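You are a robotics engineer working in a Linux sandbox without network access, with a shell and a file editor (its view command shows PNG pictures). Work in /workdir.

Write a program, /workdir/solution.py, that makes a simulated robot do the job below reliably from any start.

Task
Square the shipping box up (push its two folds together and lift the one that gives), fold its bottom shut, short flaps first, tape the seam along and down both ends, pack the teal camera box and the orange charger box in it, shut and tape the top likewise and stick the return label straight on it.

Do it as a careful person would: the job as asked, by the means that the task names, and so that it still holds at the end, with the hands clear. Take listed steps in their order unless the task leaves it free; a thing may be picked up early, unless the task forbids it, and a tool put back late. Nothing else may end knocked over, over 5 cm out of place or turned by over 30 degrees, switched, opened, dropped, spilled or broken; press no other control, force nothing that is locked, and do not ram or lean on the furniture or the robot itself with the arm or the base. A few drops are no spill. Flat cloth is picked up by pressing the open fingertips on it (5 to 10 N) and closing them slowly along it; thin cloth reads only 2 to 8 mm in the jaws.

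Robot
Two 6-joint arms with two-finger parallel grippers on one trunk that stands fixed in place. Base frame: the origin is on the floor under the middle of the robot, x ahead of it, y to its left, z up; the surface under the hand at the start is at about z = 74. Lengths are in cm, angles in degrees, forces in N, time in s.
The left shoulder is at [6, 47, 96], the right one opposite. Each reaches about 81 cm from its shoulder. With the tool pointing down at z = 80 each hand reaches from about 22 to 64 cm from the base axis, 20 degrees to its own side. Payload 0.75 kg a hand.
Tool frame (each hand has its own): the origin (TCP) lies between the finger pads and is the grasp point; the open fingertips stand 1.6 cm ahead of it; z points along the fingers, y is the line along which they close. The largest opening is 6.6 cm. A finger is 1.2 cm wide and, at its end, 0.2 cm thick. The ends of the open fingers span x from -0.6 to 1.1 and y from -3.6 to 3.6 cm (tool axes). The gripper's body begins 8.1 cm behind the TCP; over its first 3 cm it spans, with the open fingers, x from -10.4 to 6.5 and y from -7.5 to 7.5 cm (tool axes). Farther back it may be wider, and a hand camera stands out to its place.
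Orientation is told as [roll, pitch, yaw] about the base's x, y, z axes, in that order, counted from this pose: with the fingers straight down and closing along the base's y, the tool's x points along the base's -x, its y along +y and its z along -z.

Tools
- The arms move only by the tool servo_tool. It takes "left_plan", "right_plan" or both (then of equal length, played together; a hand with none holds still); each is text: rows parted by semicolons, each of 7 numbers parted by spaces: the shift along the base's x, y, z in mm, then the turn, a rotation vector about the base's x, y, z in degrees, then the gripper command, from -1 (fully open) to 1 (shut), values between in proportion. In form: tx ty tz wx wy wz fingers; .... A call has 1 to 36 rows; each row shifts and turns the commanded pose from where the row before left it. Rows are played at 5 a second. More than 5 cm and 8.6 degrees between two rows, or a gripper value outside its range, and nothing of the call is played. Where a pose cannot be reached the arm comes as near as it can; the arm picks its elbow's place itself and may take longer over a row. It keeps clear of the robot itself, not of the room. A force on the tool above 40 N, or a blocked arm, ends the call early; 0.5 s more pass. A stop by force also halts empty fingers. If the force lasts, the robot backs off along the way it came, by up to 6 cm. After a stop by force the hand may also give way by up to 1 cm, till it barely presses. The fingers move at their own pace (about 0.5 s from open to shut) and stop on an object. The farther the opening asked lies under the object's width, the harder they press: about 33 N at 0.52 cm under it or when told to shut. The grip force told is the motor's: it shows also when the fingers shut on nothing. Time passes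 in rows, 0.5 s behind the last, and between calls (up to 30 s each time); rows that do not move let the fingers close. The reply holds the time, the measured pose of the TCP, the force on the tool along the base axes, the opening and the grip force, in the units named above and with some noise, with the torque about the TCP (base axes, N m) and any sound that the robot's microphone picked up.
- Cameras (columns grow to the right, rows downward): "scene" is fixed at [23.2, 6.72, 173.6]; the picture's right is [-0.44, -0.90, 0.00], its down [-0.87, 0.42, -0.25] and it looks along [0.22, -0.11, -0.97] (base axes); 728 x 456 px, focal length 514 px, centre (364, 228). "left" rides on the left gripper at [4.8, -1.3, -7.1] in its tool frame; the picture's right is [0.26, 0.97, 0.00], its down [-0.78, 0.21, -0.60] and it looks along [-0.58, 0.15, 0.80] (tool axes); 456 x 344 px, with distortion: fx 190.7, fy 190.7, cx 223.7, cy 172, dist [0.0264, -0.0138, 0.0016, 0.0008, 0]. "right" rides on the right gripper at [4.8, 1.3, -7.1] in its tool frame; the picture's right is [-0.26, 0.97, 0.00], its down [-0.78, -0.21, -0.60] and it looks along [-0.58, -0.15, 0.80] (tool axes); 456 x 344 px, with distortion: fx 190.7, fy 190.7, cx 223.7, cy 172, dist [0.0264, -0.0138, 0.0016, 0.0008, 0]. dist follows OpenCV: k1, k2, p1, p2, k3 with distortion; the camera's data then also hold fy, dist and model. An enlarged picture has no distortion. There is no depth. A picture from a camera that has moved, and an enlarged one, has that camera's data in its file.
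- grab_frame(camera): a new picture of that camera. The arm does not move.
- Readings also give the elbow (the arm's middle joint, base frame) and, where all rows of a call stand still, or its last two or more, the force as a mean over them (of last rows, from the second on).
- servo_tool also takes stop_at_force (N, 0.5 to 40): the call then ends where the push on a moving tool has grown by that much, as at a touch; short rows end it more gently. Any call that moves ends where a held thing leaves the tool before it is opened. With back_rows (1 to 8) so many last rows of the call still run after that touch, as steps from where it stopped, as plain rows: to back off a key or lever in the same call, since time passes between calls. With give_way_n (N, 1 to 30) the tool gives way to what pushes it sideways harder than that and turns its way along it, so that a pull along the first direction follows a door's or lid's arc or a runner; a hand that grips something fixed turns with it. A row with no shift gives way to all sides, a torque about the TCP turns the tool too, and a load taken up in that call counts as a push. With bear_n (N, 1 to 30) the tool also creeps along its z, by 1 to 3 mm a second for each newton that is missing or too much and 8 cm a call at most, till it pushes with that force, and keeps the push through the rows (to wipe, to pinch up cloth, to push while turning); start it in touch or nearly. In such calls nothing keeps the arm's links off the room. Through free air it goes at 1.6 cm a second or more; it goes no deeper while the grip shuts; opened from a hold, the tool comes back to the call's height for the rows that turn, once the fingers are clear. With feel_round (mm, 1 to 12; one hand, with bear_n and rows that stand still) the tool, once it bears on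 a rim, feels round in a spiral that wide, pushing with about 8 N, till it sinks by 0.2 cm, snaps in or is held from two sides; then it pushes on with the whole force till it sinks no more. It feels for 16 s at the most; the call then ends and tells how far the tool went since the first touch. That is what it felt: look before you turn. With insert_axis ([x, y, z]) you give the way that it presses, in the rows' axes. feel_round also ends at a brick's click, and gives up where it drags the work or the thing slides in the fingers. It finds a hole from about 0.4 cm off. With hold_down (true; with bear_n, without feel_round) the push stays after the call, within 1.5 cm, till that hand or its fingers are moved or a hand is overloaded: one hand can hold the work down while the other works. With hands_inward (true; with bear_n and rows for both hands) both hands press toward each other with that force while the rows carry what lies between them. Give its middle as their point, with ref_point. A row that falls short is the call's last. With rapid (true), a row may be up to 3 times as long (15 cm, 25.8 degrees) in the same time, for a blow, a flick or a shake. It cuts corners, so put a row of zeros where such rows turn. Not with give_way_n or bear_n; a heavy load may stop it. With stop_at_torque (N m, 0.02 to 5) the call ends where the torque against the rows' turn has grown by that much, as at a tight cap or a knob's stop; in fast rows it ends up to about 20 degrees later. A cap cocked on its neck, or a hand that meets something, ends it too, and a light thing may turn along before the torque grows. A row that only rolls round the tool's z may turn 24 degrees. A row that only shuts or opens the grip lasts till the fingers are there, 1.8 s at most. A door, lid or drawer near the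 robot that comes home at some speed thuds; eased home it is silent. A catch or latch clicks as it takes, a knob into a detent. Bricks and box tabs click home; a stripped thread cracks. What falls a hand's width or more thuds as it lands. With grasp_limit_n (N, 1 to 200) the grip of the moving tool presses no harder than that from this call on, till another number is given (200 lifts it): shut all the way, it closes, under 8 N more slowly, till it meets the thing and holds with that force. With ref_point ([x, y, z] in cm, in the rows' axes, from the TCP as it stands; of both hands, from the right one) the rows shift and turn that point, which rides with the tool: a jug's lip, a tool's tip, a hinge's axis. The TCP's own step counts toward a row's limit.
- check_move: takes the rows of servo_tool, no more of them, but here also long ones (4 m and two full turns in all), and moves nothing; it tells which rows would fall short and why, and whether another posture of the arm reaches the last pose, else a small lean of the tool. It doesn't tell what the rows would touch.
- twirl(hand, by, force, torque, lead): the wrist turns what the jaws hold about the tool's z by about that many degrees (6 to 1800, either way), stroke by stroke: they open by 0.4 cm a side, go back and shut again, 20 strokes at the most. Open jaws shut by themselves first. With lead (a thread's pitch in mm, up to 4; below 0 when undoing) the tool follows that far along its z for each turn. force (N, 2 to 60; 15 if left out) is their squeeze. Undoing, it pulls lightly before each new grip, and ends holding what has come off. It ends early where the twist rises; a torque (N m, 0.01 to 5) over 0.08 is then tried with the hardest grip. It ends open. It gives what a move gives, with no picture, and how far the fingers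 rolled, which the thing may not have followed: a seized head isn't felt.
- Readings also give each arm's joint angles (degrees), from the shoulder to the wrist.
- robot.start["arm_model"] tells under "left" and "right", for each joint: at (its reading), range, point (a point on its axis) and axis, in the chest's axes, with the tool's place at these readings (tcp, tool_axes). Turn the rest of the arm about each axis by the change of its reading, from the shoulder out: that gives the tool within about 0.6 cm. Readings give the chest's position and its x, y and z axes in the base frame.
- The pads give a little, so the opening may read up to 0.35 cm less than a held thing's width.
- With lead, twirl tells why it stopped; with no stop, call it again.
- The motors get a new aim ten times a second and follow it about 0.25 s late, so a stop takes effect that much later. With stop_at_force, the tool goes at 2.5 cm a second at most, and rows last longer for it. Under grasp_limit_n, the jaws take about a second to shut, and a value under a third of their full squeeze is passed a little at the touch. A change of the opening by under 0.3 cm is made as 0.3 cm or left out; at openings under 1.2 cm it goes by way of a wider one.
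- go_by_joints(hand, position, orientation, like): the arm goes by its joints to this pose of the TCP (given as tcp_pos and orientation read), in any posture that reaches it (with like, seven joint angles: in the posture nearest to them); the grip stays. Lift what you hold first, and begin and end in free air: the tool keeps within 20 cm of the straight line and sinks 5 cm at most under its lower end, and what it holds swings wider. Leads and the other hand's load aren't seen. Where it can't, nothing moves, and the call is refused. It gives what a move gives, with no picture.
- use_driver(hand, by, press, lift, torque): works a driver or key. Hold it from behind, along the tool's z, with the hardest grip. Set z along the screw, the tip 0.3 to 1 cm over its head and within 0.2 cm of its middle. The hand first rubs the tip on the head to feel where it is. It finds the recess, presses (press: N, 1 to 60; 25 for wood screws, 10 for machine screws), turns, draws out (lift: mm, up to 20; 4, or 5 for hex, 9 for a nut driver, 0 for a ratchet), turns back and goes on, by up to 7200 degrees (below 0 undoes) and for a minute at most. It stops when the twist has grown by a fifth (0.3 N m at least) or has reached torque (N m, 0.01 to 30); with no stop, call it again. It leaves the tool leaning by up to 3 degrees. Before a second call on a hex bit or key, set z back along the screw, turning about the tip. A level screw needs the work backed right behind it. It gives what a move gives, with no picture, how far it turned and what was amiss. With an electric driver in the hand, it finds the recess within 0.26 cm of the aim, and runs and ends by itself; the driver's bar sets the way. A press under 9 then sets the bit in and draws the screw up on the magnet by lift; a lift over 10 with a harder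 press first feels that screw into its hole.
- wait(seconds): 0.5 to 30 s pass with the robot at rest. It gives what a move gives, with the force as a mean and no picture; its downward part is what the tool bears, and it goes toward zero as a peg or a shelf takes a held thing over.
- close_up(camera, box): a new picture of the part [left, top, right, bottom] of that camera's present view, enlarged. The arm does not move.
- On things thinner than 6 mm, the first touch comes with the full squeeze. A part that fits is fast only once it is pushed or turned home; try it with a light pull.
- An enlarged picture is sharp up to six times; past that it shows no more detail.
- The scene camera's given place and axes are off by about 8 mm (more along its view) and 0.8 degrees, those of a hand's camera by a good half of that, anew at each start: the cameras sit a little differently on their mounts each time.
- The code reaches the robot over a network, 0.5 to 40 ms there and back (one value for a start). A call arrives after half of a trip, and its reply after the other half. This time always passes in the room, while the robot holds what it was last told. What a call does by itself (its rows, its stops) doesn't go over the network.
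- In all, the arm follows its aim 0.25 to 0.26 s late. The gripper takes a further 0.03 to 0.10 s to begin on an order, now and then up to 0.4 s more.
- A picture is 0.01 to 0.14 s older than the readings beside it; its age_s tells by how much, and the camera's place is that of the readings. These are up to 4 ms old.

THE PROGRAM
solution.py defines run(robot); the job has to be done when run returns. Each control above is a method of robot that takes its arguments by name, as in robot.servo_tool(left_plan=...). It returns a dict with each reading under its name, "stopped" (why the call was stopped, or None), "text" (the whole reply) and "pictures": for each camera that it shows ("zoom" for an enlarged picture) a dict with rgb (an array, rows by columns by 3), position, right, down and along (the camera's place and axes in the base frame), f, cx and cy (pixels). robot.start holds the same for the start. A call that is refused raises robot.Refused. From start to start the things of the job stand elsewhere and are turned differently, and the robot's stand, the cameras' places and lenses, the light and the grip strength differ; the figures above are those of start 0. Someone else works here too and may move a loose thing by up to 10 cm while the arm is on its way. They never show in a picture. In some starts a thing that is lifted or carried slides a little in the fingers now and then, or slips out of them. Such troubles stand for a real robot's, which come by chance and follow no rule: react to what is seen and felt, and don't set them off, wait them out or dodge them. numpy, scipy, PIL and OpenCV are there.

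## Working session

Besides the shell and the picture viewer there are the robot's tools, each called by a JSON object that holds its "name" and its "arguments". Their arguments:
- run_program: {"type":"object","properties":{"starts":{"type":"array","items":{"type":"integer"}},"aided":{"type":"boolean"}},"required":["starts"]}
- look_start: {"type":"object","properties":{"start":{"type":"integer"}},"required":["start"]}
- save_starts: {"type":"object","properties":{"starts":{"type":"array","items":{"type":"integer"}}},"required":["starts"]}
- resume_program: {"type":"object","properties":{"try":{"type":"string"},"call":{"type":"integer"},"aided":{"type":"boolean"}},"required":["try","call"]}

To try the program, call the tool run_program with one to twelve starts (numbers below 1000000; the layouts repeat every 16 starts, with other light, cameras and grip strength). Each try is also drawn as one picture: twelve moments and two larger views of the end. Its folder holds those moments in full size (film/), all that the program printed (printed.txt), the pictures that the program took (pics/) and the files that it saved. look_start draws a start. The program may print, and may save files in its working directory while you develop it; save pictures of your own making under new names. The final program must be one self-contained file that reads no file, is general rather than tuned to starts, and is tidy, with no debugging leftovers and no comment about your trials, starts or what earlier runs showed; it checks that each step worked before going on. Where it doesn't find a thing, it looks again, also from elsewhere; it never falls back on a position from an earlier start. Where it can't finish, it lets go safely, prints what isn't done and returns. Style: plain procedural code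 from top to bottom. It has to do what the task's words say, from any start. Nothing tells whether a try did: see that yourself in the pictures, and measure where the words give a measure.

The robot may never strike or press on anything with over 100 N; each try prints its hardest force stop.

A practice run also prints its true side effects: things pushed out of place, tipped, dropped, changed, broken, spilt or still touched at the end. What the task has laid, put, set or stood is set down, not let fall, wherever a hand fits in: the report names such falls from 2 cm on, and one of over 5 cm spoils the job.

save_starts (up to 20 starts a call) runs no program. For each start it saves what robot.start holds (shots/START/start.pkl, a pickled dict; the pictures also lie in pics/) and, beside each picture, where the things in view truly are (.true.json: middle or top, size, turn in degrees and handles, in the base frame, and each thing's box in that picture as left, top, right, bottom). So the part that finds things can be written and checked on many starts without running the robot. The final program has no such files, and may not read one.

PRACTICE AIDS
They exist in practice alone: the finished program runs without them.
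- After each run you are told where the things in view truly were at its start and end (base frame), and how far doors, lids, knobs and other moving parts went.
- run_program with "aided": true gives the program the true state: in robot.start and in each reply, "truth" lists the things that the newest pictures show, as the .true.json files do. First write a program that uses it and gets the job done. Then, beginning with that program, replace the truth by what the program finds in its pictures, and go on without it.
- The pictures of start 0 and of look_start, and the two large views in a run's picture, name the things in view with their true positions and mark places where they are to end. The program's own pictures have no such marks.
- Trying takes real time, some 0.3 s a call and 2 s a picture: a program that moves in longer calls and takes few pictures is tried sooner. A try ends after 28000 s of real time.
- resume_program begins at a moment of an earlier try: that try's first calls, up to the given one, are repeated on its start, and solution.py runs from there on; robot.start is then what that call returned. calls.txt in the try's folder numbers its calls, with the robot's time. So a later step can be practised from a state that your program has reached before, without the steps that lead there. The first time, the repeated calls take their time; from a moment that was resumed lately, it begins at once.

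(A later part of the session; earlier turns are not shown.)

```bash
cd /workdir && sed -n 1,420p dev/steps.py
```

```text
TAKE, GRASP = turn(Y, 97), turn(Y, 94)      # the tool's axes in those of the tape gun: as it lies, as it hangs
HOLD = np.array([.8, -1.7, -6.5])           # the TCP in the gun's axes
NOSE = GRASP.T @ ([0, -5, 14] - HOLD)       # the gun's roller in the tool's axes
ON_FLAPS, UPRIGHT = 18.1, 10.3              # the height of the box's upper rim as it stands on its open flaps, and upright
CARD = (.1, .6)                             # what a pinched flap reads in the jaws


def lean(toward, degrees):
    """The way the fingers point when they lean by so much from straight down toward this level direction."""
    return toward * sin(degrees) - Z * cos(degrees)


def either_roll(hand, tips, z, **side):
    """Of the two ways to roll the tool about z, the one that suits these fingertip places better."""
    axes = tool(z, **side)
    return max((axes, axes @ np.diag([-1, -1, 1])),
               key=lambda a: min(posture(hand, [(at_tip(t, a), a) for t in tips])[1], 15) - 20 * a[2, 0])


def drag_flat(to, yaw):
    """Press on the flat box with both hands and slide it to its place; the left hand stays on it.

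    Where that hand doesn't reach the middle of the upper wall, it makes do with a nearer spot; tells whether it did reach."""
    c, u, v = frame()
    spin = turn(Z, wrap(yaw - bearing(u)))

    def pressing(hand, spot, toward, slant):
        axes = either_roll(hand, [c + spot, to + spin @ spot], lean(toward, slant), y=np.cross(toward, Z))
        return [(at_tip(place + m @ spot + up * Z, m @ axes), m @ axes)
                for place, m, up in ((c, np.eye(3), 10), (c, np.eye(3), 1.2), (to, spin, 1.2))]
    inward = unit((to - S['shoulder']['left']) * [1, 1, 0])
    choices = [pressing('left', spot, toward, 40) for spot, toward in ((-u, -u), (-u, inward), (7 * u - 2 * v, inward), (9 * u - 9 * v, inward))]
    ways = dict(left=max(choices, key=lambda way: min(posture('left', way)[1], 5)), right=pressing('right', 2 * v - 20 * u, u, 15))
    ready(**ways)
    still_there(BOX)
    move(**{hand: [(way[1][0] + 4 * Z, None, OPEN), (way[1][0] + 1.2 * Z,)] for hand, way in ways.items()}, step=2)
    heights = {hand: touch(hand)[2] for hand in HANDS}
    ends = {hand: np.append(way[2][0][:2], heights[hand]) for hand, way in ways.items()}
    move(**{hand: [(None, None, None, -8 * Z), (ends[hand], way[2][1])] for hand, way in ways.items()}, step=1.2, twist=3)
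    for _ in range(3):
        lags = {hand: (ends[hand] - pose(hand)[0]) * [1, 1, 0] for hand in HANDS}
        if max(map(np.linalg.norm, lags.values())) > .5:
            move(**{hand: [(S['goal'][hand][0] + .8 * lags[hand],)] for hand in HANDS}, step=.5)
    move(**{hand: [((S['goal'][hand][0] + ends[hand]) / 2,)] for hand in HANDS})
    S['at'][BOX] = to, yaw
    go('right', push=FREE)
    move(right=[(S['goal']['right'][0] + 10 * Z,)], left=[(None, None, None, -20 * Z)])
    return ways['left'] is choices[0]


def pinning(c, u, v):
    """The poses in which the right fingertips come down on the lower long flap of the flat box."""
    pin = c - 8.3 * u - 8.3 * v
    ways = [[(at_tip(pin + off, axes), axes) for off in (5 * Z - 3 * v, 1.6 * Z, .4 * Z)]
            for slant in (42, 38, 35, 32, 29, 26, 23) for axes in [tool(lean(unit(v + .3 * u), slant), x=-u)]]
    return max(ways, key=lambda way: min(posture('right', way)[1], 3))[:2]


def bend_back_flap():
    """Wedge a finger under the upper long flap on the robot's side and bend it back till it stands up by itself."""
    c, u, v = frame()
    edge, hinge = c - 16 * u - 13.1 * v, c - 16 * u - 5.1 * v + .9 * Z

    def wedging(point, slant):
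        axes = tool(lean(v, slant), x=-u)
        return at_tip(point, axes) + 3.3 * axes[:, 1] * np.sign(axes[2, 1]), axes
    slant = max(range(50, 21, -4), key=lambda slant: min(posture('right', [wedging(edge - 1.2 * v + up * Z, slant) for up in (6, -.4)])[1], 3))
    at, axes = lambda point: wedging(point, slant)[0], wedging(edge, slant)[1]
    ready(right=[(at(edge - 8 * u + 15 * Z), axes), (at(edge), axes), (at(edge + 12 * v + 6 * Z), axes), *pinning(c, u, v)])
    move(right=[(at(edge - 1.2 * v + 6 * Z), None, OPEN), (at(edge - 1.2 * v + 1.2 * Z),)], step=2)
    down = touch('right')
    off = Z * (down - at(edge))[2]
    go('right', down + .8 * Z)
    for ahead in (0, .6, 1.2, 1.8, 2.3):
        creep('right', down + .42 * Z + ahead * v, Z)
    move(right=[(down + .9 * Z + 2.3 * v,), (down + Z + 3.7 * v,)], step=.3)
    arc = lambda a: at(hinge + 6 * (Z * sin(a) - v * cos(a))) + off
    move(right=[(arc(a),) for a in range(10, 161, 10)], step=1.1)
    call('wait', seconds=3)
    move(right=[(arc(a),) for a in (140, 120, 100, 80)] + [(arc(60) - 3 * v,)], step=2)
    S['box']['flaps'] = (0, 0, -88, 0)


def crack_walls():
    """Pin the lower flap and lift the upper wall by its flap, so that the stiff new creases give."""
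    c, u, v = frame()
    way, hold = pinning(c, u, v), c - 7 * u - 5.4 * v + 6.8 * Z
    if long_flaps()['left'] > -55:
        bend_back_flap()
    else:
        ready(right=[(way[0][0] + 8 * Z, way[0][1]), *way])
    move(right=[(None, None, SHUT), *way], step=2)
    touch('right')
    go('right', push=-20 * Z)
    go('left', push=FREE)
    shift('left', 10 * Z + 6 * u)
    axes = either_roll('left', [hold], lean(-u, 45), y=v)
    move(left=[(hold - 7 * axes[:, 2], axes, gap(5)), (hold,)], step=2)
    pinch('left', *CARD, 'the flap')
    lifted = lambda a: (hold + 16 * (u * (1 - cos(a)) + Z * sin(a)),)
    move(left=[lifted(a) for a in (5, 10, 20, 30, 45)], step=1.2)
    pinch('left', *CARD, 'the flap')
    go('right', push=FREE)
    move(right=[(S['goal']['right'][0] + Z,), (S['goal']['right'][0] - 4 * v + 5 * Z,)], step=2)
    move(left=[lifted(a) for a in (30, 20, 12)], step=1.5)
    set_grip('left', OPEN)
    move(left=[(S['goal']['left'][0] - 9 * S['goal']['left'][1][:, 2],)], right=[(S['goal']['right'][0] + 6 * Z,)])
    S['box']['wall'] = 10


def on_fold(knee, u, a, side, forked):
    """The right hand's pose on the rising fold, with the walls at angle a: forked over it, or behind it with the fingers' edges."""
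    along = u * cos(a) - Z * sin(a)
    corner = knee - 16 * along - .45 * (u * sin(a) + Z * cos(a))
    if forked:
        tilt = 27 if a <= 90 else math.degrees(math.asin(.42 * sin(a)))
        axes = tool(lean(u, tilt), x=side * np.cross(u, Z))
        tip = corner + 2.5 * (axes[:, 2] if a < 90 - tilt else along) + 3.3 * (u * cos(tilt) + Z * sin(tilt))
    else:
        axes = tool(lean(u, np.interp(a, (10, 45, 90), (20, -2, -24))), x=side * u)
        tip = corner + 2.2 * axes[:, 2] - (.85 * side + .25) * axes[:, 0]
    return at_tip(tip + max(S['table'] + .4 - tip[2], 0) * Z, axes), axes


def push_folds():
    """Push the box's two folds together, so that the right one rises: up to square, or if it is half up, so far past that it stays."""
    c, u, v = frame()
    forked, first = S['box']['wall'] > 27, max(S['box']['wall'] - 4, 6)
    angles = [first] + [a for a in range(16, 107 if forked else 80, 9) if a > first]
    slid = lambda a: (0 if forked else -5) * u * (cos(first) - cos(a))
    shove = lambda a: min(a / 4, 6) * unit((22 + 16 * cos(a)) * u - 16 * sin(a) * Z)
    shoving = lambda a, side, off=0.: on_fold(c - 11 * u + .35 * Z + slid(a) + off, u, a, side, forked)

    def stopping(a, side, off=0.):
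        axes = tool(lean(unit(.15 * v - u), np.interp(a, (50, 106), (28, 49))), x=side * v)
        return at_tip(c + 11.2 * u + slid(a) + off, axes), axes
    rights = {side: [shoving(first, side, 12 * Z - 3 * u)] + [shoving(a, side) for a in (*angles, 131 if forked else 79)] for side in (-1, 1)}
    lefts = {side: [stopping(first, side, 16 * Z + 4 * u)] + [stopping(a, side) for a in angles] for side in (-1, 1)}
    right, left = (max(ways, key=lambda side: min(posture(hand, ways[side])[1], 4)) for hand, ways in (('right', rights), ('left', lefts)))
    ready(right=rights[right], left=lefts[left])
    still_there(BOX)
    move(left=[(*stopping(first, left, 1.5 * u + 8 * Z), SHUT), stopping(first, left, 1.5 * u + 1.2 * Z)],
         right=[(*shoving(first, right, 5 * Z - 3 * u), OPEN), shoving(first, right, 2 * Z - 3 * u)], step=2)
    low = ((touch('left') - stopping(first, left)[0])[2] + (0 if forked else .25)) * Z
    go('right', *shoving(first, right, float(forked) * Z - 2 * u))
    for k in range(0, len(angles), 3):
        move(right=[(*shoving(a, right), None, shove(a)) for a in angles[k:k + 3]],
             left=[(*stopping(a, left, low), None, -(shove(a) @ u) * u - forked * Z) for a in angles[k:k + 3]], step=1.)
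    S['at'][BOX], S['box']['wall'] = (c + slid(79), bearing(u)), 78 if forked else 38
    away = [(None, None, None, FREE), stopping(angles[-1], left, 3 * u + 7 * Z), stopping(70, left, 16 * u + 14 * Z)]
    if forked:
        go('right', push=2 * u - 8 * Z)
        move(left=away)
        move(right=[(*shoving(a, right), None, u - 6 * Z) for a in (115, 124, 131)], step=1.)
    call('wait', seconds=25 if forked else 5)
    move(right=[(*shoving(a, right), None, FREE) for a in (range(120, 60, -10) if forked else range(70, 19, -10))], step=1.5)
    move(right=[(S['goal']['right'][0] + 8 * Z - 4 * u,)], left=None if forked else away)


def stand_up(to, yaw):
    """Pinch the right short flap of the lying box and roll the box onto its far end."""
    c, u, v = frame()
    spin, wall = wrap(yaw - bearing(u)), S['box']['wall']
    hold, heel = c - 10.8 * u - 10.2 * v + 11 * (Z * sin(wall) - u * cos(wall)), c + 13.1 * v - 8 * u * cos(wall)

    def rolled(axes, a, up=0.):
        m = turn(Z, spin * a / 90) @ turn(u, a)
        return heel + (to - 8 * heading(yaw - 90) - heel) * a / 90 + up * Z + m @ (hold - heel), m @ axes

    def way(axes):
        return [(hold - 7 * axes[:, 2] + 6 * Z - 8 * u, axes), (hold - 6 * axes[:, 2], axes)] + [rolled(axes, a, 1.) for a in range(0, 91, 10)]
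    axes = max((turn(v, 90 - wall) @ tool(lean(v, slant), x=side * Z) for side in (-1, 1) for slant in (60, 56, 52, 48)),
               key=lambda axes: min(posture('right', way(axes))[1], 4))
    ready(right=way(axes))
    still_there(BOX)
    move(right=[(hold - 6 * axes[:, 2], None, OPEN), (hold,)], step=2)
    pinch('right', *CARD, 'the short flap')
    move(right=way(axes)[2:], step=1.5, twist=4)
    S['at'][BOX], S['box']['rim'] = (to, yaw), ON_FLAPS
    move(right=[rolled(axes, 90, -.2)], step=.4)
    set_grip('right', gap(4))
    pos, axes = S['goal']['right']
    go('right', pos + 6 * Z, leaning('right', pos + 6 * Z + TIP * axes[:, 2], axes))


def crease_short_flaps(to, yaw):
    """Pinch both short flaps, pull the box square in its place, and bend them in so far that they keep it square."""
    (c, u, _), rim, flaps = frame(), S['box']['rim'], S['box']['flaps']
    first, skew, spin = dict(zip(HANDS, flaps[1::2])), S['box']['wall'] - 90, wrap(yaw - bearing(u))

    def holding(hand, part, a, back=0., up=0.):
        along = turn(Z, spin * part) @ u
        across = turn(Z, skew * (1 - part)) @ np.cross(along, Z)
        m = turn(across, SIDE[hand] * a)
        axes = tool(lean(-SIDE[hand] * across, 50 if hand == 'left' else 36), x=Z)
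        hinge = c + (to - c) * part + SIDE[hand] * 11.2 * along + (2.7 + SIDE[hand] * .5) * across + (rim + up) * Z
        return hinge + m @ (6 * Z - back * axes[:, 2]), m @ axes
    ways = {hand: [holding(hand, 0, a, 7), holding(hand, 0, a)] + [holding(hand, *place, 0, up) for *place, up in
                                                                   ((0, a, .4), (1, a, .4), (1, a, 0), *((1, k, 0) for k in (10, 20, 32)))]
            for hand, a in first.items()}
    ready(**ways)
    still_there(BOX)
    move(**{hand: [(None, None, OPEN), way[1]] for hand, way in ways.items()}, step=2)
    move(**{hand: [(None, None, SHUT)] * 4 for hand in HANDS})
    for hand in HANDS:
        pinch(hand, *CARD, 'a short flap')
    move(**{hand: way[2:5] for hand, way in ways.items()}, step=.7, twist=3)
    S['at'][BOX] = to, yaw
    for k in (5, 6, 7):
        move(**{hand: [(*way[k], None, -3 * SIDE[hand] * heading(yaw))] for hand, way in ways.items()}, step=.4, twist=3)
    call('wait', seconds=3)
    S['box'].update(wall=90, flaps=(flaps[0], 18, flaps[2], 18))
    move(**{hand: [(*holding(hand, 1, 18), None, FREE), *[(None, None, gap(4))] * 3, holding(hand, 1, 18, 7)] for hand in HANDS}, step=1.5, twist=4)


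def on_short_flap(hand, c, u, rim, a, off=0., hold=False):
    """The pose and push of a hand whose shut fingertips bear on its short flap at angle a, or stand off it.

    A hand that is to hold the flap ends near the hinge and leant back, out of the long flaps' way."""
    out = SIDE[hand] * u
    if hold:
        a = min(a, 124)
        radius, slant = np.interp(a, (0, 40, 100), (7, 6, 4.3)), np.interp(a, (0, 100), (30, 44))
    else:
        radius, slant = np.interp(a, (0, 40, 90), (7, 6, 5.5)), np.interp(a, (0, 90, 150), (30, 22, 0) if hand == 'left' else (8, 12, 0))
    outer = out * cos(a) + Z * sin(a)
    tip = c + 11.2 * out + (2.5 + .7 * hold) * np.cross(u, Z) + (rim - .3) * Z + radius * (Z * cos(a) - out * sin(a)) + (.6 + off) * outer
    axes = tool(lean(-out, slant), x=-out)
    if hand == 'right':
        axes = turn(u, -np.interp(a, (0, 80, 120), (28, 12, 0))) @ axes
    axes = leaning(hand, tip, axes)
    return at_tip(tip, axes), axes, None, -outer * (0 if off else np.interp(a, (0, 12, 40, 90), (2, 6, 5, 3)))


def fold_short_flaps(hold):
    """Push both short flaps in at once, so far down into the box that they spring back to about level.

    With hold, the near flap meets what is packed before that, and the left hand stays on it."""
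    (c, u, _), rim, flaps = frame(), S['box']['rim'], S['box']['flaps']
    first = dict(zip(HANDS, np.clip(flaps[1::2], 0, 90)))
    at = lambda hand, a, off=0.: on_short_flap(hand, c, u, rim, max(a, first[hand]), off, hold and hand == 'left')
    angles = range(0, 151, 10)
    ready(**{hand: [(at(hand, 0, 4)[0] + 3 * Z, at(hand, 0, 7)[1])] + [at(hand, a) for a in angles] for hand in HANDS})
    still_there(BOX)
    move(**{hand: [(*at(hand, 0, 4)[:2], SHUT), at(hand, 0, 1)] for hand in HANDS}, step=1.5)
    for part in (angles[:4], angles[4:10], angles[10:]):
        move(**{hand: [at(hand, a) for a in part] for hand in HANDS}, step=.7)
    S['box']['flaps'] = (flaps[0], 96, flaps[2], 96)
    call('wait', seconds=20)
    move(**{hand: [at(hand, a, .1) for a in (140, 120, 100, 90)] + [at(hand, 90, 6), at(hand, 80, 10)]
            for hand in HANDS[hold:]}, step=1.5)
    if hold:
        go('left', push=-11 * Z)


def on_long_flap(hand, c, u, rim, a, off=0.):
    """The pose and push of a hand whose shut fingertips bear on its long flap at angle a, or stand off it."""
    out = SIDE[hand] * np.cross(u, Z)
    axes = tool(lean(unit(-out - .1 * u), np.interp(a, (-45, 40), (75, 55))), x=-Z)
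    radius = np.interp(a, (-40, 0, 40, 90), (6.2, 6.8, 6.4, 5.7) if hand == 'left' else (6.2, 6.5, 5.7, 4.3))
    outer = out * cos(a) + Z * sin(a)
    along = np.interp(a, (30, 80), (2, 5.5 if hand == 'left' else 0))
    tip = c + along * u + 8.2 * out + rim * Z + radius * (Z * cos(a) - out * sin(a)) + (np.interp(a, (40, 90), (.4, .75)) + off) * outer
    return at_tip(tip, axes), axes, None, -outer * (0 if off else np.interp(a, (-40, 0, 80, 90), (1, 2, 4, 9)))


def push_long_flap(hand, rest):
    """Push a long flap down from where it rests, and stay on it."""
    c, u, v = frame()
    at = lambda a, off=0.: on_long_flap(hand, c, u, S['box']['rim'], a, off)
    way = [at(a) for a in (*np.arange(rest, 85, 10), 90)]
    ready(**{hand: [(at(rest, 5)[0] + 5 * Z + 3 * SIDE[hand] * v, way[0][1]), *way]})
    move(**{hand: [(*at(rest, 4)[:2], SHUT), at(rest, 1)]}, step=1.5)
    for part in filter(None, (way[:4], way[4:])):
        move(**{hand: part}, step=.5)


def hold_seam():
    """Move the left fingertips onto the seam, where they hold both long flaps, and take the right hand away."""
    S['box']['flaps'] = CLOSED
    c, u, v = frame()
    for _ in range(3):
        here, spot = S['goal']['left'][0], on_long_flap('left', c, u, S['box']['rim'], 90)[0] - 4.2 * v
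        if abs((spot - here) @ v) > .7:
            move(left=[(here + 1.1 * Z, None, None, FREE), (spot + 1.1 * Z,), (spot, None, None, -5 * Z)], step=.5)
            c, u, v = follow(BOX, 'scene')
    here = S['goal']['right'][0]
    move(right=[(here + .7 * Z - v, None, None, FREE), (here + 3 * Z - 4 * v,), (here + 10 * Z - 8 * v,)], step=1.5)
    go('left', push=-10 * Z)


def shut_bottom(to, yaw):
    """Crease the long flaps of the light, empty box, and fold them one after the other while the other hand holds it."""
    angles = long_flaps()
    most = {hand: a for hand, a in dict(right=38, left=-5).items() if angles[hand] < a - 15}
    rest = {hand: .55 * most.get(hand, a) + .45 * a for hand, a in angles.items()}
    at = most and pinch_long_flaps(most, *((to, yaw) if len(most) == 2 else S['at'][BOX]))
    for hand in most:
        move(**{hand: [at(hand, a) for a in np.linspace(angles[hand], most[hand], 7)]}, step=.6, twist=4)
        move(**{hand: [(*at(hand, min(rest[hand], 5)), None, -5 * Z if hand == 'right' else FREE)]}, step=1.5, twist=5)
    for hand in HANDS if 'right' in most else HANDS[::-1]:
        if hand in most:
            rest[hand] = min(rest[hand], 12)
            move(**{hand: [(None, None, None, FREE), *[(None, None, gap(4.5))] * 3, at(hand, min(rest[hand], 5), 7)]}, step=1.5)
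        push_long_flap(hand, rest[hand])
    hold_seam()


def shut_top():
    """Fold the short flaps in, and the right long flap onto the one that the left hand holds; then the left long flap."""
    angles = long_flaps()
    if angles['right'] < 35:
        fold_short_flaps(True)
    push_long_flap('right', angles['right'])
    if not parked('left'):
        pos, axes = S['goal']['left']
        move(left=[(None, None, None, FREE), (pos - 5 * axes[:, 2] + Z,), (pos - 12 * axes[:, 2] + 4 * Z,)], step=1.)
    push_long_flap('left', angles['left'])
    hold_seam()


def carry(to, yaw):
    """Pinch the right short flap of the empty, open box and stand the box elsewhere."""
    c, u, v = frame()
    spin, hold = wrap(yaw - bearing(u)), -11.2 * u - 2 * v + (S['box']['rim'] + 4.5) * Z

    def carried(axes, part, up=0.):
        m = turn(Z, spin * part)
        return c + (to - c) * part + m @ hold + up * Z, m @ axes
    axes = max((tool(lean(v, 22), y=side * u) for side in (1, -1)),
               key=lambda axes: posture('right', [carried(axes, part) for part in (0, .3, .6, 1)])[1])
    way = [carried(axes, part, 1.2) for part in np.linspace(0, 1, 7)]
    ready(right=[(c + hold - 8 * axes[:, 2], axes), *way])
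    still_there(BOX)
    move(right=[(None, None, OPEN), carried(axes, 0)], step=2)
    pinch('right', *CARD, 'the short flap')
    move(right=way, step=1.2, twist=4)
    S['at'][BOX] = to, yaw
    move(right=[carried(axes, 1, -.2)], step=.4)
    set_grip('right', gap(4))
    shift('right', -8 * S['goal']['right'][1][:, 2])


def spread_long_flaps(to, yaw, most=None):
    """Slide the box to its place by its long flaps; with most, bend them outward so far, so that a hand fits in between."""
    angles = long_flaps()
    far = {hand: min(a, most or a) for hand, a in angles.items()}
    rest = {hand: .55 * far[hand] + .45 * a for hand, a in angles.items()}
    at = pinch_long_flaps(far, to, yaw)
    move(**{hand: [at(hand, a) for a in (*np.linspace(angles[hand], far[hand], 5), *np.linspace(far[hand], rest[hand], 3))]
            for hand in HANDS}, step=.6, twist=4)
    S['box']['flaps'] = (rest['right'], S['box']['flaps'][1], rest['left'], S['box']['flaps'][3])
    move(**{hand: [(None, None, gap(4.5))] * 3 + [at(hand, rest[hand], 7)] for hand in HANDS}, step=2)


def long_flaps():
    return dict(left=S['box']['flaps'][2], right=S['box']['flaps'][0])


def pinching(hand, c, u, rim, style, a, back=0.):
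    """The pose in which a hand has its long flap, standing at angle a, between the fingers."""
    roll, slant = style
    m, axes = turn(u, -SIDE[hand] * a), tool(lean(-u, slant), x=roll * u)
    return c + (3 + 3.5 * SIDE[hand]) * u + SIDE[hand] * 8.2 * np.cross(u, Z) + rim * Z + m @ (5.5 * Z - back * axes[:, 2]), m @ axes


def pinch_long_flaps(then, to, yaw):
    """Pinch long flaps and slide the box to its place, ready to bend them to these angles.

    Gives a function for a hand's pose there, with its flap at some angle."""
    (c, u, _), rim, angles = frame(), S['box']['rim'], long_flaps()
    styles, ways, spin = {}, {}, wrap(yaw - bearing(u))
    for hand in then:
        choices = {style: [pinching(hand, c, u, rim, style, angles[hand], 7)]
                   + [pinching(hand, c + (to - c) * part, turn(Z, spin * part) @ u, rim + up, style, angles[hand])
                      for part, up in ((0, 0), (0, .5), (.5, .5), (1, .5), (1, 0))]
                   + [pinching(hand, to, heading(yaw), rim, style, a) for a in np.linspace(angles[hand], then[hand], 5)]
                   for style in ((1, 28), (-1, 28), (1, 12), (-1, 12))}
        styles[hand] = max(choices, key=lambda style: posture(hand, choices[style])[1])
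        ways[hand] = choices[styles[hand]]
    ready(**ways)
    still_there(BOX)
    move(**{hand: [(None, None, OPEN), way[1]] for hand, way in ways.items()}, step=2)
    move(**{hand: [(None, None, SHUT)] * 4 for hand in ways})
    for hand in ways:
        pinch(hand, *CARD, 'a long flap')
    if len(ways) == 2:
        move(**{hand: way[2:6] for hand, way in ways.items()}, step=.7, twist=3)
    S['at'][BOX] = to, yaw
    return lambda hand, a, back=0.: pinching(hand, to, heading(yaw), rim, styles[hand], a, back)


def gun_axes(m, psi):
    """The gun's axes when it is drawn along m with its nose sloping down and back by psi."""
    return tool(-m * cos(psi) - Z * sin(psi), y=-m * sin(psi) + Z * cos(psi))


def take_gun():
    """Grip the lying gun by its handle and raise it over its nose till it hangs; gives the way that the hand went."""
    (g, a, _), m = see(GUN, ('scene', 'right'), ('right',)), frame()[1]
    g, lying = g + 2.9 * Z, tool(a, y=np.cross(Z, a))
    nose = np.array([[x, -5 + 1.3 * sin(k), 14 + 1.3 * cos(k)] for x in (2.9, -2.5) for k in range(0, 360, 30)])
    foot = g + lying @ [0, -5, 14]

    def raised(part):
        _, axes = between((g, lying), (g, gun_axes(m, 75)), part)
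        pos = foot - 12 * part * X + max(-42 - foot[1], 0) * part ** 2 * Y + axes @ (HOLD - [0, -5, 14])
        pos[2] = S['table'] - ((nose - HOLD) @ axes[2]).min() + .2 * part
        return pos, axes @ TAKE
    way = [raised(k / 10) for k in range(11)]
    start, axes = way[0]
    ready(right=[(start + 12 * Z, axes), *way])
    still_there(GUN, 'scene', 'right')
    move(right=[(start - 5 * axes[:, 2], None, OPEN), (start,)], step=1.5)
    pinch('right', 1.8, 2.8, 'the tape gun')
    S['held'] = 'right'
    for part in (way[:3], way[3:6], way[6:]):
        move(right=part, step=1.2, twist=4)
    S['load']['right'] = (5.5, GRASP.T @ -HOLD, NOSE)
    shift('right', 12 * Z, step=1.5)
```

```bash
cd /workdir && sed -n 420,622p dev/steps.py
```

```text
    shift('right', 12 * Z, step=1.5)
    return way


def tape_seam():
    """Draw the gun up the far wall, along the seam and down the near wall; tells whether the tape ran all the way.

    The roller presses on a wall when the hand is rolled on past the gun's slope, so that the handle wedges in the jaws."""
    (c, m, v), rim, aim, steer, sounds = frame(), S['box']['rim'] + .2, 0., 0., ['']

    def at(s, z, psi, push=FREE, cant=0.):
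        axes = gun_axes(m, psi) @ GRASP
        return c + s * m + steer * v + (rim + z) * Z - axes @ NOSE, axes @ turn(Z, cant), None, push

    def roller():
        pos, axes = pose('right')
        gaping = max(S['now']['right_width'] - width, 0)
        torque = (axes.T @ S['now']['right_wrist_torque'])[2]
        return np.array([m, v, Z]) @ (pos + axes @ turn(Z, math.copysign(gaping * (50 - 31 * gaping), torque)) @ NOSE - c - rim * Z)

    def draw(*way, step=.4):
        nonlocal steer
        S['heard'] = ''
        move(right=[at(*place) for place in way], step=step, twist=3)
        steer = np.clip(steer + .5 * (aim - roller()[1]), aim - 2, aim + 2)
        sounds[-1] += S['heard']
        return S['heard']

    def wedge(s, z, psi, side):
        """Roll the hand on till the tape takes; gives the roll that holds it there, or None."""
        for cant in side * np.arange(0, most, 3.5):
            if 'rip' in draw((s, z, psi, 4.5 * side * m, cant)):
                return cant + 3 * side
        return None
    pos, axes = at(-14.8, -3.7, 78)[:2]
    move(right=[(pos - 14 * v, axes), (pos,)], step=1.5, twist=4)
    width, most = S['now']['right_width'], np.interp(S['now']['right_grasp_force'], (18, 33), (29, 15))
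    for aim in (0, -1.4, 1.4, 0):
        steer = aim
        draw((-14.3, -3.7, 78))
        draw((-13.2, -3.7, 78))
        cant = wedge(-12.65, -3.7, 78, 1)
        if cant is not None:
            break
        draw((-12.65, -3.7, 78), (-14.3, -3.7, 78))
    else:
        raise Amiss('the tape does not take')
    for k, z in enumerate((-5.2, -3, -1.2, .2)):
        draw((-12.65, z, 78, 4.5 * m, cant + k))
    draw((-12.65, .4, 78, 3 * m))
    edge = roller()[0] + 1.3
    sounds.append('')
    for high in (3.6, 4.4, 5.2):
        draw((edge - 1.3, high, 78, m), (edge + 2.2, high, 78))
        if roller()[0] > edge + .7:
            break
    draw((edge + 2.2, 2, 78), (edge + 2.2, 2, 78, -7 * Z))
    draw((edge + 5, 2, 78, -8 * Z))
    held = S['goal']['left'][0]
    aside = held + (5.7 - (held - c) @ v) * v
    if np.linalg.norm(aside - held) > 2:
        move(left=[(None, None, None, FREE), (held + 1.7 * Z,), (aside + 1.7 * Z,), (aside,), (None, None, None, -8 * Z)], step=.7)
    for s, psi in ((-2, 72), (2, 64), (6, 52), (9.5, 38)):
        draw((s, 2, psi, -7.5 * Z), step=.5)
    level = roller()[2]
    for s in np.arange(10.1, 15.7, .6):
        draw((s, 2, 38, -7 * Z))
        if roller()[2] < level - .8:
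            break
    sounds.append('')
    draw((14, -1.5, 36), (13.2, -1.5, 36))
    cant = wedge(12.65, -1.8, 36, -1) or -most
    for k, z in enumerate((-3.4, -5)):
        draw((12.65, z, 36, -4.5 * m, cant - k))
    for psi in range(42, 73, 5):
        if 'snap' in draw((12.65, -5, psi, -4.5 * m, cant)):
            break
    move(right=[at(12.65, -5, psi), at(14.5, -5, psi), at(14.5, 5, 62)], step=1.)
    S['sounds'] = sounds
    return 'snap' not in sounds[0] + sounds[1] and sounds[1].count('rip') >= 6 and 'rip' in sounds[2]


def return_gun(way):
    """Lay the gun down the way that it was raised."""
    pos, axes = way[-1]
    move(right=[(S['goal']['right'][0] - 16 * Y,), (pos + 8 * Z, axes), (pos + 1.5 * Z,)], step=2, twist=5)
    S['load']['right'] = EMPTY
    move(right=way[::-1], step=1.2, twist=4)
    set_grip('right', OPEN)
    S['held'] = None
    shift('right', 12 * Z)


def turn_over(to):
    """Hold the box between both hands by its long walls and roll it half round, its open end swinging toward the robot."""
    c, u, v = frame()
    corners = np.array([side * 11.2 * u + z * Z for side in (1, -1) for z in (-11.5, 6.8)])

    def holding(hand, a, out=0., up=0.):
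        m, tilt = turn(v, a), np.interp(a, (0, 180), (13, -13))
        axes = turn(v, a + 20) @ tool(-SIDE[hand] * v * cos(tilt) - Z * sin(tilt), x=Z)
        return at_tip(c + (to - c) * a / 180 + (up - (corners @ m[2]).min()) * Z + SIDE[hand] * (8.2 + out) * v, axes), axes
    ways = {hand: [holding(hand, a, 0, .8) for a in range(0, 181, 10)] for hand in HANDS}
    ready(**{hand: [holding(hand, 0, 3, 8), *way] for hand, way in ways.items()})
    still_there(BOX)
    move(**{hand: [(*holding(hand, 0, 2), OPEN), holding(hand, 0, 1)] for hand in HANDS}, step=2)
    move(**{hand: [holding(hand, 0), (None, None, None, -10 * SIDE[hand] * v)] for hand in HANDS}, step=.4)
    for part in (slice(0, 5), slice(5, 10), slice(10, 15), slice(15, 19)):
        move(**{hand: way[part] for hand, way in ways.items()}, step=1.2, twist=5)
    S['at'][BOX], S['box'] = (to, bearing(u)), dict(rim=UPRIGHT, wall=90, flaps=FLAT)
    move(**{hand: [holding(hand, 180, 0, -.7)] for hand in HANDS}, step=.4)
    move(**{hand: [(None, None, None, FREE), holding(hand, 180, 1.5), holding(hand, 180, 2, 6), holding(hand, 180, 7, 14)] for hand in HANDS}, step=1.2)


def holding_item(name, place, along, tilt, up=0., cant=0.):
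    """The left hand's pose on a small box that stands at this place, with the hand's camera toward along."""
    pos = place + np.interp(tilt, (24, 44), (0, 2.2)) * along + (S['size'][name][2] - .3 + up) * Z
    axes = turn(along, cant) @ tool(lean(-along, tilt), x=along)
    return pos, leaning('left', pos + TIP * axes[:, 2], axes, 12 if up > 8 else 3)


def leeway(pos, axes, name):
    """How far the open hand stays from the label's feeder, and from the small box that it isn't after."""
    points, other = pos + np.vstack([FINGERS, BULK]) @ axes.T, TEAL if name == ORANGE else ORANGE
    return min(np.maximum(apart(points, thing), points[:, 2] - S['table'] - height).min() for thing, height in ((LABEL, 7.6), (other, 4.2)))


def move_item(name, tilts, lift, drop):
    """Take a small box by its long sides, lift it so high, and set it down by the way that drop gives for the hand's tilt."""
    place, along, _ = frame(name)
    ways = [[holding_item(name, place, side * along, tilt, up) for up in (9, 0, lift)] + drop(tilt) for tilt in tilts for side in (1, -1)]
    way = max(ways, key=lambda way: min(posture('left', way)[1], 15) - 60 * abs(way[1][1][2, 1]) + 15 * min(leeway(*way[1], name), 1.2))
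    ready(left=way)
    move(left=[(way[1][0] + 4.5 * Z, way[1][1], OPEN)], step=2)
    still_there(name, 'scene', 'left')
    move(left=way[1:2], step=.8)
    pinch('left', S['size'][name][2] - .6, S['size'][name][1] + .3, 'the ' + name)
    S['held'] = 'left'
    move(left=[(way[1][0] + 3 * Z,), *way[2:4]], step=2, twist=6)
    move(left=way[4:-1], step=1.2)
    go('left', way[-1][0] + Z, way[-1][1], step=.7)
    touch('left', reach=3)
    set_grip('left', gap(S['size'][name][1] + .8))
    S['held'] = None
    move(left=way[-2:2:-1], step=1.5)


def set_aside(name, to, yaw):
    move_item(name, (14, 24, 34, 44), 10, lambda tilt: [holding_item(name, to, heading(yaw), tilt, up) for up in (10, 3, 0)])
    S['at'][name] = to, yaw


def pack(name, slot, cant):
    """Set a small box down crosswise in the shipping box, so far along from its middle, the hand canted away from the wall."""
    c, u, v = frame()
    move_item(name, (14,), 19, lambda tilt: [holding_item(name, c + s * u - v + .7 * Z, v, tilt, up + 2.5 * sin(cant), cant)
                                             for s, up in ((slot / 2, 19), (slot / 2, 12), (slot / 2, 5), (slot, 5), (slot, 0))])
    S['at'][name] = c + slot * u - v + .7 * Z, bearing(v)


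def holding_label(tip, along, tilt, roll):
    """The left hand's pose with its fingertips at tip on a label that leaves them toward along, sloping down by tilt."""
    ahead = along * cos(tilt) - Z * sin(tilt)
    normal = along * sin(tilt) + Z * cos(tilt)
    axes = tool(turn(normal, -24) @ ahead, y=roll * normal)
    return at_tip(tip, axes), axes


def take_label():
    """Pinch the label where it overhangs the feeder and peel it off; gives the hand's roll."""
    (g, along, _), (c, u, v) = frame(LABEL), frame()
    tab = g + 7.5 * Z - 4.1 * along
    ways = {roll: [holding_label(tab - back * along + up * Z, along, 25, roll) for back, up in ((7, 8), (4, 0), (0, 0), (1, 4.5), (2, 10), (6, 16))]
            + [holding_label(c + 2 * u - 4 * v + up * Z, -u, tilt, roll) for up, tilt in ((23, 25), (13, 40))] for roll in (1, -1)}
    roll = max(ways, key=lambda roll: posture('left', ways[roll])[1])
    way = ways[roll]
    ready(left=way)
    move(left=[(*way[1], gap(3.5))], step=2)
    still_there(LABEL, 'scene', 'left')
    move(left=[way[2]], step=.6)
    set_grip('left', SHUT, 4)
    move(left=way[3:6], step=.7)
    return roll


def stick_label(roll):
    """Lay the label on the right long flap, far end first, pin it there, let go of it and pat it down."""
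    c, u, v = frame()
    middle, axes = c + (UPRIGHT + .2) * Z - 4.2 * v, tool(lean(unit(v + .3 * u), 35), x=-Z)
    held = lambda s, up, tilt=40: holding_label(middle + s * u + up * Z, -u, tilt, roll)
    on = lambda s, across, up=0., push=0.: (at_tip(middle + s * u + across * v + (up + .2) * Z, axes), axes, SHUT, -push * Z)
    ready(right=[on(-4, -6, 12), on(-5, 0), on(5, 0)])
    move(left=[held(1.2, 12, 25)], step=1.5, twist=4)
    move(left=[held(1.2, 6.3, 28), held(2, 5, 30), held(2.7, 3.7, 35), held(3.3, 2.5)], step=.4, twist=2)
    move(right=[on(-4.3, 0, 2), on(-4.3, 0), on(-4.3, 0, 0, 5)], step=1)
    set_grip('left', gap(1.5))
    move(left=[held(7, 3.5), held(11, 8)], step=.5)
    park('left')
    move(right=[on(-4.3, 0), on(-4.3, 0, 1.5)], step=.7)
    for across in (0, 2.3, -2.3):
        move(right=[on(s, across, up, push) for s in np.linspace(-4.6, 4.6, 3 if across else 5)
                    for up, push in ((1.5, 0), (0, 0), (0, 8), (0, 8), (0, 8), (0, 0), (1.5, 0))], step=.8)
    shift('right', 8 * Z - 5 * v)
```

```bash
cd /workdir && cat dev/job.py && cat dev/dbg.py
```

```text
FLAT_HEADINGS = (96, 90, 84)


# ---------------------------------------------------------------- the job

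def room_for(wish, yaws, clear, borne, wrists=()):
    """The box's place and heading, near those wished for, at which there is room for a piece of work.

    Given in the box's axes are points that have to stay clear, to lie on the table, and to be reached by the left wrist."""
    places = np.append(wish, S['table']) + grid(14, .5)

    def costs(yaw):
        at = lambda points: places[:, None] + np.reshape(points, (-1, 3)) @ [heading(yaw), heading(yaw - 90), Z]
        x, y, z = np.moveaxis(at(clear) - S['table'] * Z, -1, 0)
        lacks = (x + 1.5 - S['foot'](y) - .7 * z, (2 - apart(at(clear), LABEL)) * (z < 9), (1.5 - apart(at(clear), GUN)) * (z < 7),
                 (21 - x) * (z < 10), S['near'] + 1 - at(borne)[..., 0], np.linalg.norm(at(wrists) - S['shoulder']['left'], axis=-1) - 57)
        return np.linalg.norm(places[:, :2] - wish, axis=1) + .3 * abs(yaw - yaws[0]) + 6 * sum(lack.max(1, initial=0) for lack in lacks)
    yaw = min(yaws, key=lambda yaw: costs(yaw).min())
    return places[costs(yaw).argmin()], yaw


def rectangle(length, width, z):
    return [(i * length / 2, j * width / 2, z) for i, j in ((1, 1), (1, 0), (1, -1), (0, -1), (-1, -1), (-1, 0), (-1, 1), (0, 1))]


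def standing_room(wish, yaw, clear=(), wrists=()):
    return room_for(wish, (yaw,), rectangle(22.4, 16.4, 0) + list(clear), rectangle(22.4, 8, 0), wrists)


def expect(good, trouble):
    if not good:
        raise Amiss(trouble)


def off_by(name, to, yaw):
    """How far a thing is from this pose, with 3 degrees counting as a centimetre."""
    return max(np.linalg.norm((S['at'][name][0] - to)[:2]), abs(wrap(S['at'][name][1] - yaw, 180)) / 3)


def see_item(name):
    return see(name, ('scene', 'left'), ('left',), turns=90)


def make_room():
    """Set the small boxes aside where they are in the way of the work."""
    for name in sorted(SIZES, key=lambda name: -S['at'][name][0][1]):
        c, u, v = see_item(name)
        length, width, _ = S['size'][name]
        if c[1] - abs(u[1]) * length / 2 - abs(v[1]) * width / 2 < 22 or apart(c, LABEL) < 7:
            places = np.array([(x, y, S['table']) for x in np.arange(max(S['near'] + 5, 30), 52) for y in np.arange(28, 40)])
            spots = places[:, None] + rectangle(width, length, 0)
            room = np.minimum.reduce([apart(spots, TEAL if name == ORANGE else ORANGE).min(1) - 3, apart(spots, LABEL).min(1) - 5,
                                      S['far left'] - places[:, 1] - 7])
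            to = places[np.argmin(np.linalg.norm(places[:, :2] - [36, 28], axis=1) + .3 * np.linalg.norm(places - c, axis=1)
                                  - 8 * np.minimum(room, 0))]
            set_aside(name, to, 90)
            see_item(name)
            expect(off_by(name, to, 90) < 4, 'the %s is not where it was to be set' % name)
    see_box()


def loosen_creases():
    """Slide the flat box to where both hands can work on it, and break in its creases."""
    to, yaw = flat_room((43.5, -3), FLAT_HEADINGS, False)
    slide_flat(*flat_room(to[:2], (yaw, *FLAT_HEADINGS, 102, 108), True), stay=True)
    crack_walls()
    see_box()


def square_up():
    for _ in range(4):
        if S['box']['wall'] < 7:
            loosen_creases()
        if S['box']['wall'] < 20:
            c, yaw = S['at'][BOX]
            to, yaw = flat_room(c[:2], (np.clip(yaw, 84, 98), *FLAT_HEADINGS), False)
            if off_by(BOX, to, yaw) > 2.5:
                slide_flat(to, yaw)
        if S['box']['wall'] < 70:
            push_folds()
            see_box()
    expect(70 <= S['box']['wall'] <= 110, 'the box is not square')


def stand_box():
    if not S['box']['rim']:
        stand_up(*standing_room((39, -6), 90))
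        see_box()
    to, yaw = standing_room((42, -6), 160)
    if off_by(BOX, to, yaw) > 4:
        carry(to, yaw)
        see_box()
    expect(off_by(BOX, to, yaw) < 5, 'the box does not stand in its place')


def fold_bottom_short_flaps():
    if max(S['box']['flaps'][1::2]) < 12:
        crease_short_flaps(*standing_room((42, -6), 160))
        see_box()
    if min(S['box']['flaps'][1::2]) < 86:
        fold_short_flaps(False)
        see_box()
    expect(min(S['box']['flaps'][1::2]) >= 86, 'a short flap has sprung up')


def taping_place():
    rim = S['box']['rim']
    return standing_room((42, -11) if rim > UPRIGHT else (44, -11.5), 174, clear=[(-24, 0, rim + 6), (21, 0, 0)])


def tape():
    """With the left hand on the shut flaps, fetch the gun, tape the seam and put the gun back."""
    see_box(free=('right',))
    expect(long_flaps()['right'] >= 70, 'the long flaps are not shut')
    for tries in range(3):
        try:
            way = take_gun()
            break
        except Amiss as trouble:
            print('Trouble:', trouble)
            let_go('right')
    else:
        raise Amiss('the tape gun cannot be taken')
    try:
        taped = tape_seam() or tape_seam()
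    finally:
        if S['held']:
            return_gun(way)
    move(left=[(None, None, None, FREE), (S['goal']['left'][0] + 4 * Z + 4 * frame()[2],)])
    see_box()
    expect(taped, 'the tape has not run all the way')
    expect(S['taped'], 'no tape shows on the seam')


def seal_bottom():
    shut_bottom(*taping_place())
    tape()


def turn_upright():
    if S['box']['rim'] > UPRIGHT:
        turn_over(standing_room((38, -8), S['at'][BOX][1], clear=[(-7.6, 21, 4), (-2, 22, 5), (13, 0, 0)])[0])
        see_box()


def open_top():
    spread_long_flaps(*standing_room((S['near'] + 13, 1), 180, clear=[(15, 0, 0)], wrists=[(-1.1, 3.8, 24)]), -62)
    see_box()
    expect(max(long_flaps().values()) < -12, 'the long flaps stand in the way')


def pack_item(name, slot, cant):
    if not inside(name):
        see_item(name)
        pack(name, slot, cant)
        see_box()
        see(name, CAMERAS, (), 4, 20)
    expect(inside(name), 'the %s is not in the box' % name)


def inside(name):
    c, u, v = frame()
    return abs((S['at'][name][0] - c) @ u) < 10 and abs((S['at'][name][0] - c) @ v) < 6


def pack_teal():
    pack_item(TEAL, 4.8, 13)


def pack_orange():
    pack_item(ORANGE, -1.1, 0)


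def seal_top():
    to, yaw = taping_place()
    if off_by(BOX, to, yaw) > 1.5:
        spread_long_flaps(to, yaw)
        see_box()
    shut_top()
    tape()


def put_label():
    see(LABEL, ('scene', 'left'), ('left',))
    if label_waits() is not False:
        roll = take_label()
        expect(not label_waits(), 'the label has not come off')
        stick_label(roll)
    park(*HANDS)
    see_box()
    askew = label_on_box()
    expect(askew is not None, 'the label does not show on the box')
    if askew > 10:
        print('The label lies askew by %.0f degrees.' % askew)


JOB = ((survey, 'find the things'), (make_room, 'make room'), (loosen_creases, 'loosen the creases'), (square_up, 'square the box up'),
       (stand_box, 'stand it on end'), (fold_bottom_short_flaps, 'fold the short bottom flaps'), (seal_bottom, 'shut and tape the bottom'),
       (turn_upright, 'turn the box over'), (open_top, 'open the top'), (pack_teal, 'pack the teal camera box'),
       (pack_orange, 'pack the orange charger box'), (seal_top, 'shut and tape the top'), (put_label, 'stick the label on'))


def attempt(step, times=4):
    """Try a step a few times, letting go and looking at the box anew after each trouble; tells whether it worked."""
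    for tries in range(times):
        try:
            if tries:
                let_go()
                if step is not survey:
                    see_box()
            step()
            return True
        except (Amiss, S['robot'].Refused) as trouble:
            print('Trouble:', trouble)
    return False


def run(robot):
    begin(robot)
    for k, (step, _) in enumerate(JOB):
        if not attempt(step):
            print('Not done:', '; '.join(what for _, what in JOB[k:]))
            break
    attempt(let_go)


def flat_room(wish, yaws, creasing):
    """Where the flat box has room for its creases to be loosened, or for its folds to be pushed."""
    rim = [(11, 0, 0), (11, 6, 0), *((along, 13.1, 0) for along in (11, 2, -8, -18, -27))]
    if creasing:
        return room_for(wish, yaws, rim + [(-16, -21, 5)], [(-16, -14.3, 0)], [(7, -5.4, 21)])
    return room_for(wish, yaws, rim + [(-30.5, 3.6, 0), (19, 5.5, 7), (19, 10, 8), (25, 1, 3), (-3, -19, 5)], [(-16, -5, 0)], [(12.9, 0, 17.7)])


def slide_flat(to, yaw, stay=False):
    """Slide the flat box to this place; with stay, the left hand goes on holding it there."""
    for near in (1.8, 2.2, 3):
        pinned = drag_flat(to, yaw) and stay
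        if pinned:
            see_box(free=('right',))
            if off_by(BOX, to, yaw) < near:
                return
        let_go()
        see_box()
        if not stay and off_by(BOX, to, yaw) < near:
            return
    raise Amiss('the flat box does not slide to its place')
# ---- development helpers
import json, pickle, os, builtins, time, sys, re, traceback
np.set_printoptions(precision=2, suppress=True, linewidth=200)
D = {'n': 0}
_m = re.search(r'start(\d+)', os.getcwd()); START = int(_m.group(1)) if _m else 0
def print(*a, **k):
    with open('log.txt', 'a') as f: builtins.print(*a, file=f, **k)
def f1(v, n=1): return ' '.join(f'{x:.{n}f}' for x in v)
def where():
    skip = ('call', 'move', 'go', 'shift', 'set_grip', 'g', '<lambda>', '<listcomp>', '<genexpr>', 'where', 'attempt', 'run', 'exp', 'job', '<module>', 'glide')
    fr = [f for f in traceback.extract_stack() if f.filename == where.__code__.co_filename and f.name not in skip]
    return '/'.join(f.name for f in fr[1:4] or fr) + (':%d' % fr[min(len(fr)-1, 1)].lineno if fr else '')
_call = call
def call(name, **kw):
    try: r = _call(name, **kw)
    except S['robot'].Refused as e:
        D['n'] += 1; print(f"[{D['n']}] REFUSED", name, str(e)[:100], where()); raise
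    D['n'] += 1
    if 'truth' in r: D['truth'] = {t['name']: t for t in r['truth']}; D.setdefault('all', {}).update(D['truth'])
    if 'left_tcp_pos' in r:
        with open('data.jsonl', 'a') as f:
            f.write(json.dumps({'n': D['n'], 'name': name, 'by': where(), 'kw': {k: v for k, v in kw.items() if 'plan' not in k}, 'push': {h: np.array(S['push'][h]).tolist() for h in HANDS},
                                'pose': {h: pose(h)[0].tolist() for h in HANDS},
                                'goal': {h: [np.array(S['goal'][h][0]).tolist(), S['goal'][h][1].tolist()] for h in HANDS}, 'r': {k: v for k, v in r.items() if k not in ('pictures',)}})+'\n')
        for l in r['text'].split('\n'):
            if l and not l.startswith(('left_', 'right_', 'left joints', 'right joints', 'chest', 'clock', 'stops so', 'heard: rip')): print(f"[{D['n']}] >>", l[:150], '@', where())
    if name == 'grab_frame': cv2.imwrite(f"p{D['n']:04d}_{kw['camera'][0]}.png", r['pictures'][kw['camera']]['rgb'][..., ::-1])
    return r
_look = look
def look(camera, point, radius):
    shot = _look(camera, point, radius)
    if shot:
        nm = f"p{D['n']:04d}_z{camera[0]}"; cv2.imwrite(nm+'.png', shot['rgb'][..., ::-1]); D['shots'] = D.get('shots', [])[-5:]+[nm]
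        pickle.dump(({k: v for k, v in shot.items() if k != 'rgb'}, dict(truth=D.get('truth'), all=D.get('all'), tag=where(), point=point, S={k: S.get(k) for k in ('shoulder', 'offset', 'at', 'box', 'size', 'table', 'found', 'foot')})), open(nm+'.pkl', 'wb'))
        shot['name'] = nm
    return shot
def true_box():
    T = D.get('truth') or {}; s = ''
    if BOX in T:
        t = T[BOX]; s += f"c={f1(t['centre'])} yaw={t['yaw']:.0f} tilt={t['tilt']}"
    ab = {'left': 'L', 'right': 'R', 'front': 'F', 'back': 'K', 'wall': 'w', 'top': 't', 'bottom': 'b', 'flap': ''}
    return s+' '+' '.join(sorted((''.join(ab[w] for w in n.split()[2:])[::-1]+f"={t['now']:.0f}") for n, t in T.items() if 'now' in t and abs(t['now']) >= .5))
def true_of(name):
    if name == BOX: return true_box()
    t = (D.get('truth') or {}).get({GUN: 'red tape gun'}.get(name, name))
    return t and f"{f1(t['centre'])} yaw={t['yaw']} tilt={t['tilt']}"
_locate = locate
def locate(*a, **k):
    r = D['located'] = _locate(*a, **k); return r
_find = find
def find(name, shots, *a, **k):
    ok = _find(name, shots, *a, **k); c, yaw, clear, seen = D['located']
    b = S['box']
    print(f"[{D['n']}] {'saw' if ok else 'MISS'} {name.split()[0]} {''.join(s['camera'][0] for s in shots)} {f1(c[:2])} {yaw:.0f} q={clear:.2f}/{seen:.2f}", f"w{b['wall']:.0f} f{f1(b['flaps'], 0)}" if name == BOX else '', '| T', true_of(name))
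    return ok
_still = still_there
def still_there(name, *cameras):
    c = S['at'][name][0]; D['located'] = None
    try: _still(name, *cameras)
    finally:
        if D['located']:
            h, _, clear, seen = D['located']
            if clear < ENOUGH[name]+.03 or np.linalg.norm(h-c) > .5: print(f"[{D['n']}] still {name.split()[0]} d={f1((h-c)[:2])} q={clear:.2f}/{seen:.2f}")
def show(hands=HANDS, tag=''):
    r = S['now']
    for h in ([hands] if isinstance(hands, str) else hands):
        p, R = pose(h); c, Rc = S['goal'][h]
        print(f"[{D['n']}]{tag} {h[0].upper()} p={f1(p)} e={f1(p-c)} eR={f1(turn_between(Rc, R), 0)} F={f1(r[h+'_contact_force'], 0)} w={r[h+'_width']}")
def snap(cam='scene'): return call('grab_frame', camera=cam)['pictures'][cam]
def tr(tag=''): print(f"[{D['n']}] T{tag}", true_box())
def mark(tag='end', quiet=False):
    pickle.dump(({k: v for k, v in S.items() if k not in ('robot', 'cameras', 'now')} | {'now': {k: v for k, v in S['now'].items() if k not in ('pictures', 'truth')}}, D), open(f'state_{tag}.pkl', 'wb'))
    if not quiet: print('MARK', tag, D['n'], 't=%.0f' % S['now']['clock'])
def marked(name):
    f = globals()[name]
    def g(*a, **k):
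        D['count'] = D.get('count', {}); D['count'][name] = D['count'].get(name, 0)+1
        mark(f"{name}{D['count'][name]}", True); return f(*a, **k)
    globals()[name] = g
for _n in ('drag_flat bend_back_flap crack_walls push_folds stand_up carry crease_short_flaps fold_short_flaps shut_bottom shut_top push_long_flap hold_seam take_gun tape_seam return_gun '
           'turn_over spread_long_flaps pack set_aside take_label stick_label tape').split(): marked(_n)
_tape_seam = tape_seam
def tape_seam():
    ok = _tape_seam(); print(f"[{D['n']}] tape", ok, [(x.count('rip'), x.count('snap')) for x in S['sounds']], 'grip %.0f' % S['now']['right_grasp_force']); return ok
_room = room_for
def room_for(*a, **k):
    r = _room(*a, **k); print('  room', f1(r[0][:2]), round(r[1])); return r
def init(robot):
    if RESUME:
        s, d = pickle.load(open(RESUME, 'rb')); S.update(s); D.update(d); S['robot'] = robot; S['cameras'] = pickle.load(open(D['cameras'], 'rb'))
    else:
        begin(robot); D['cameras'] = os.path.abspath('cameras.pkl'); pickle.dump(S['cameras'], open('cameras.pkl', 'wb')); D['truth'] = {t['name']: t for t in robot.start.get('truth', [])}
def job(first='survey', last='put_label', retry=4):
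    names = [s.__name__ for s, _ in JOB]
    for step, _ in JOB[names.index(first):names.index(last)+1]:
        mark(step.__name__)
        if not retry: step()
        elif not attempt(step, retry): print('GAVE UP', step.__name__); break
        if step is survey: print('table %.2f near %.1f left %.1f foot %.1f' % (S['table'], S['near'], S['far left'], S['foot'](-10)))
    mark('end')
def run(robot):
    t = time.time()
    try: init(robot); exp(robot)
    except Exception:
        print('\n'.join(l.strip()[:150] for l in traceback.format_exc().split('\n')[-11:] if l.strip() and '^' not in l and '~' not in l)); mark('crash')
    print('real', round(time.time()-t))
    _call('close_up', camera='scene', box=[0, 0, 24, 15])
def shown(name):
    f = globals()[name]
    def g(*a, **k):
        r = f(*a, **k); print(f"[{D['n']}] {name}", r, D.get('located') and 'q=%.2f' % D['located'][2]); return r
    globals()[name] = g
shown('label_waits'); shown('label_on_box')
```

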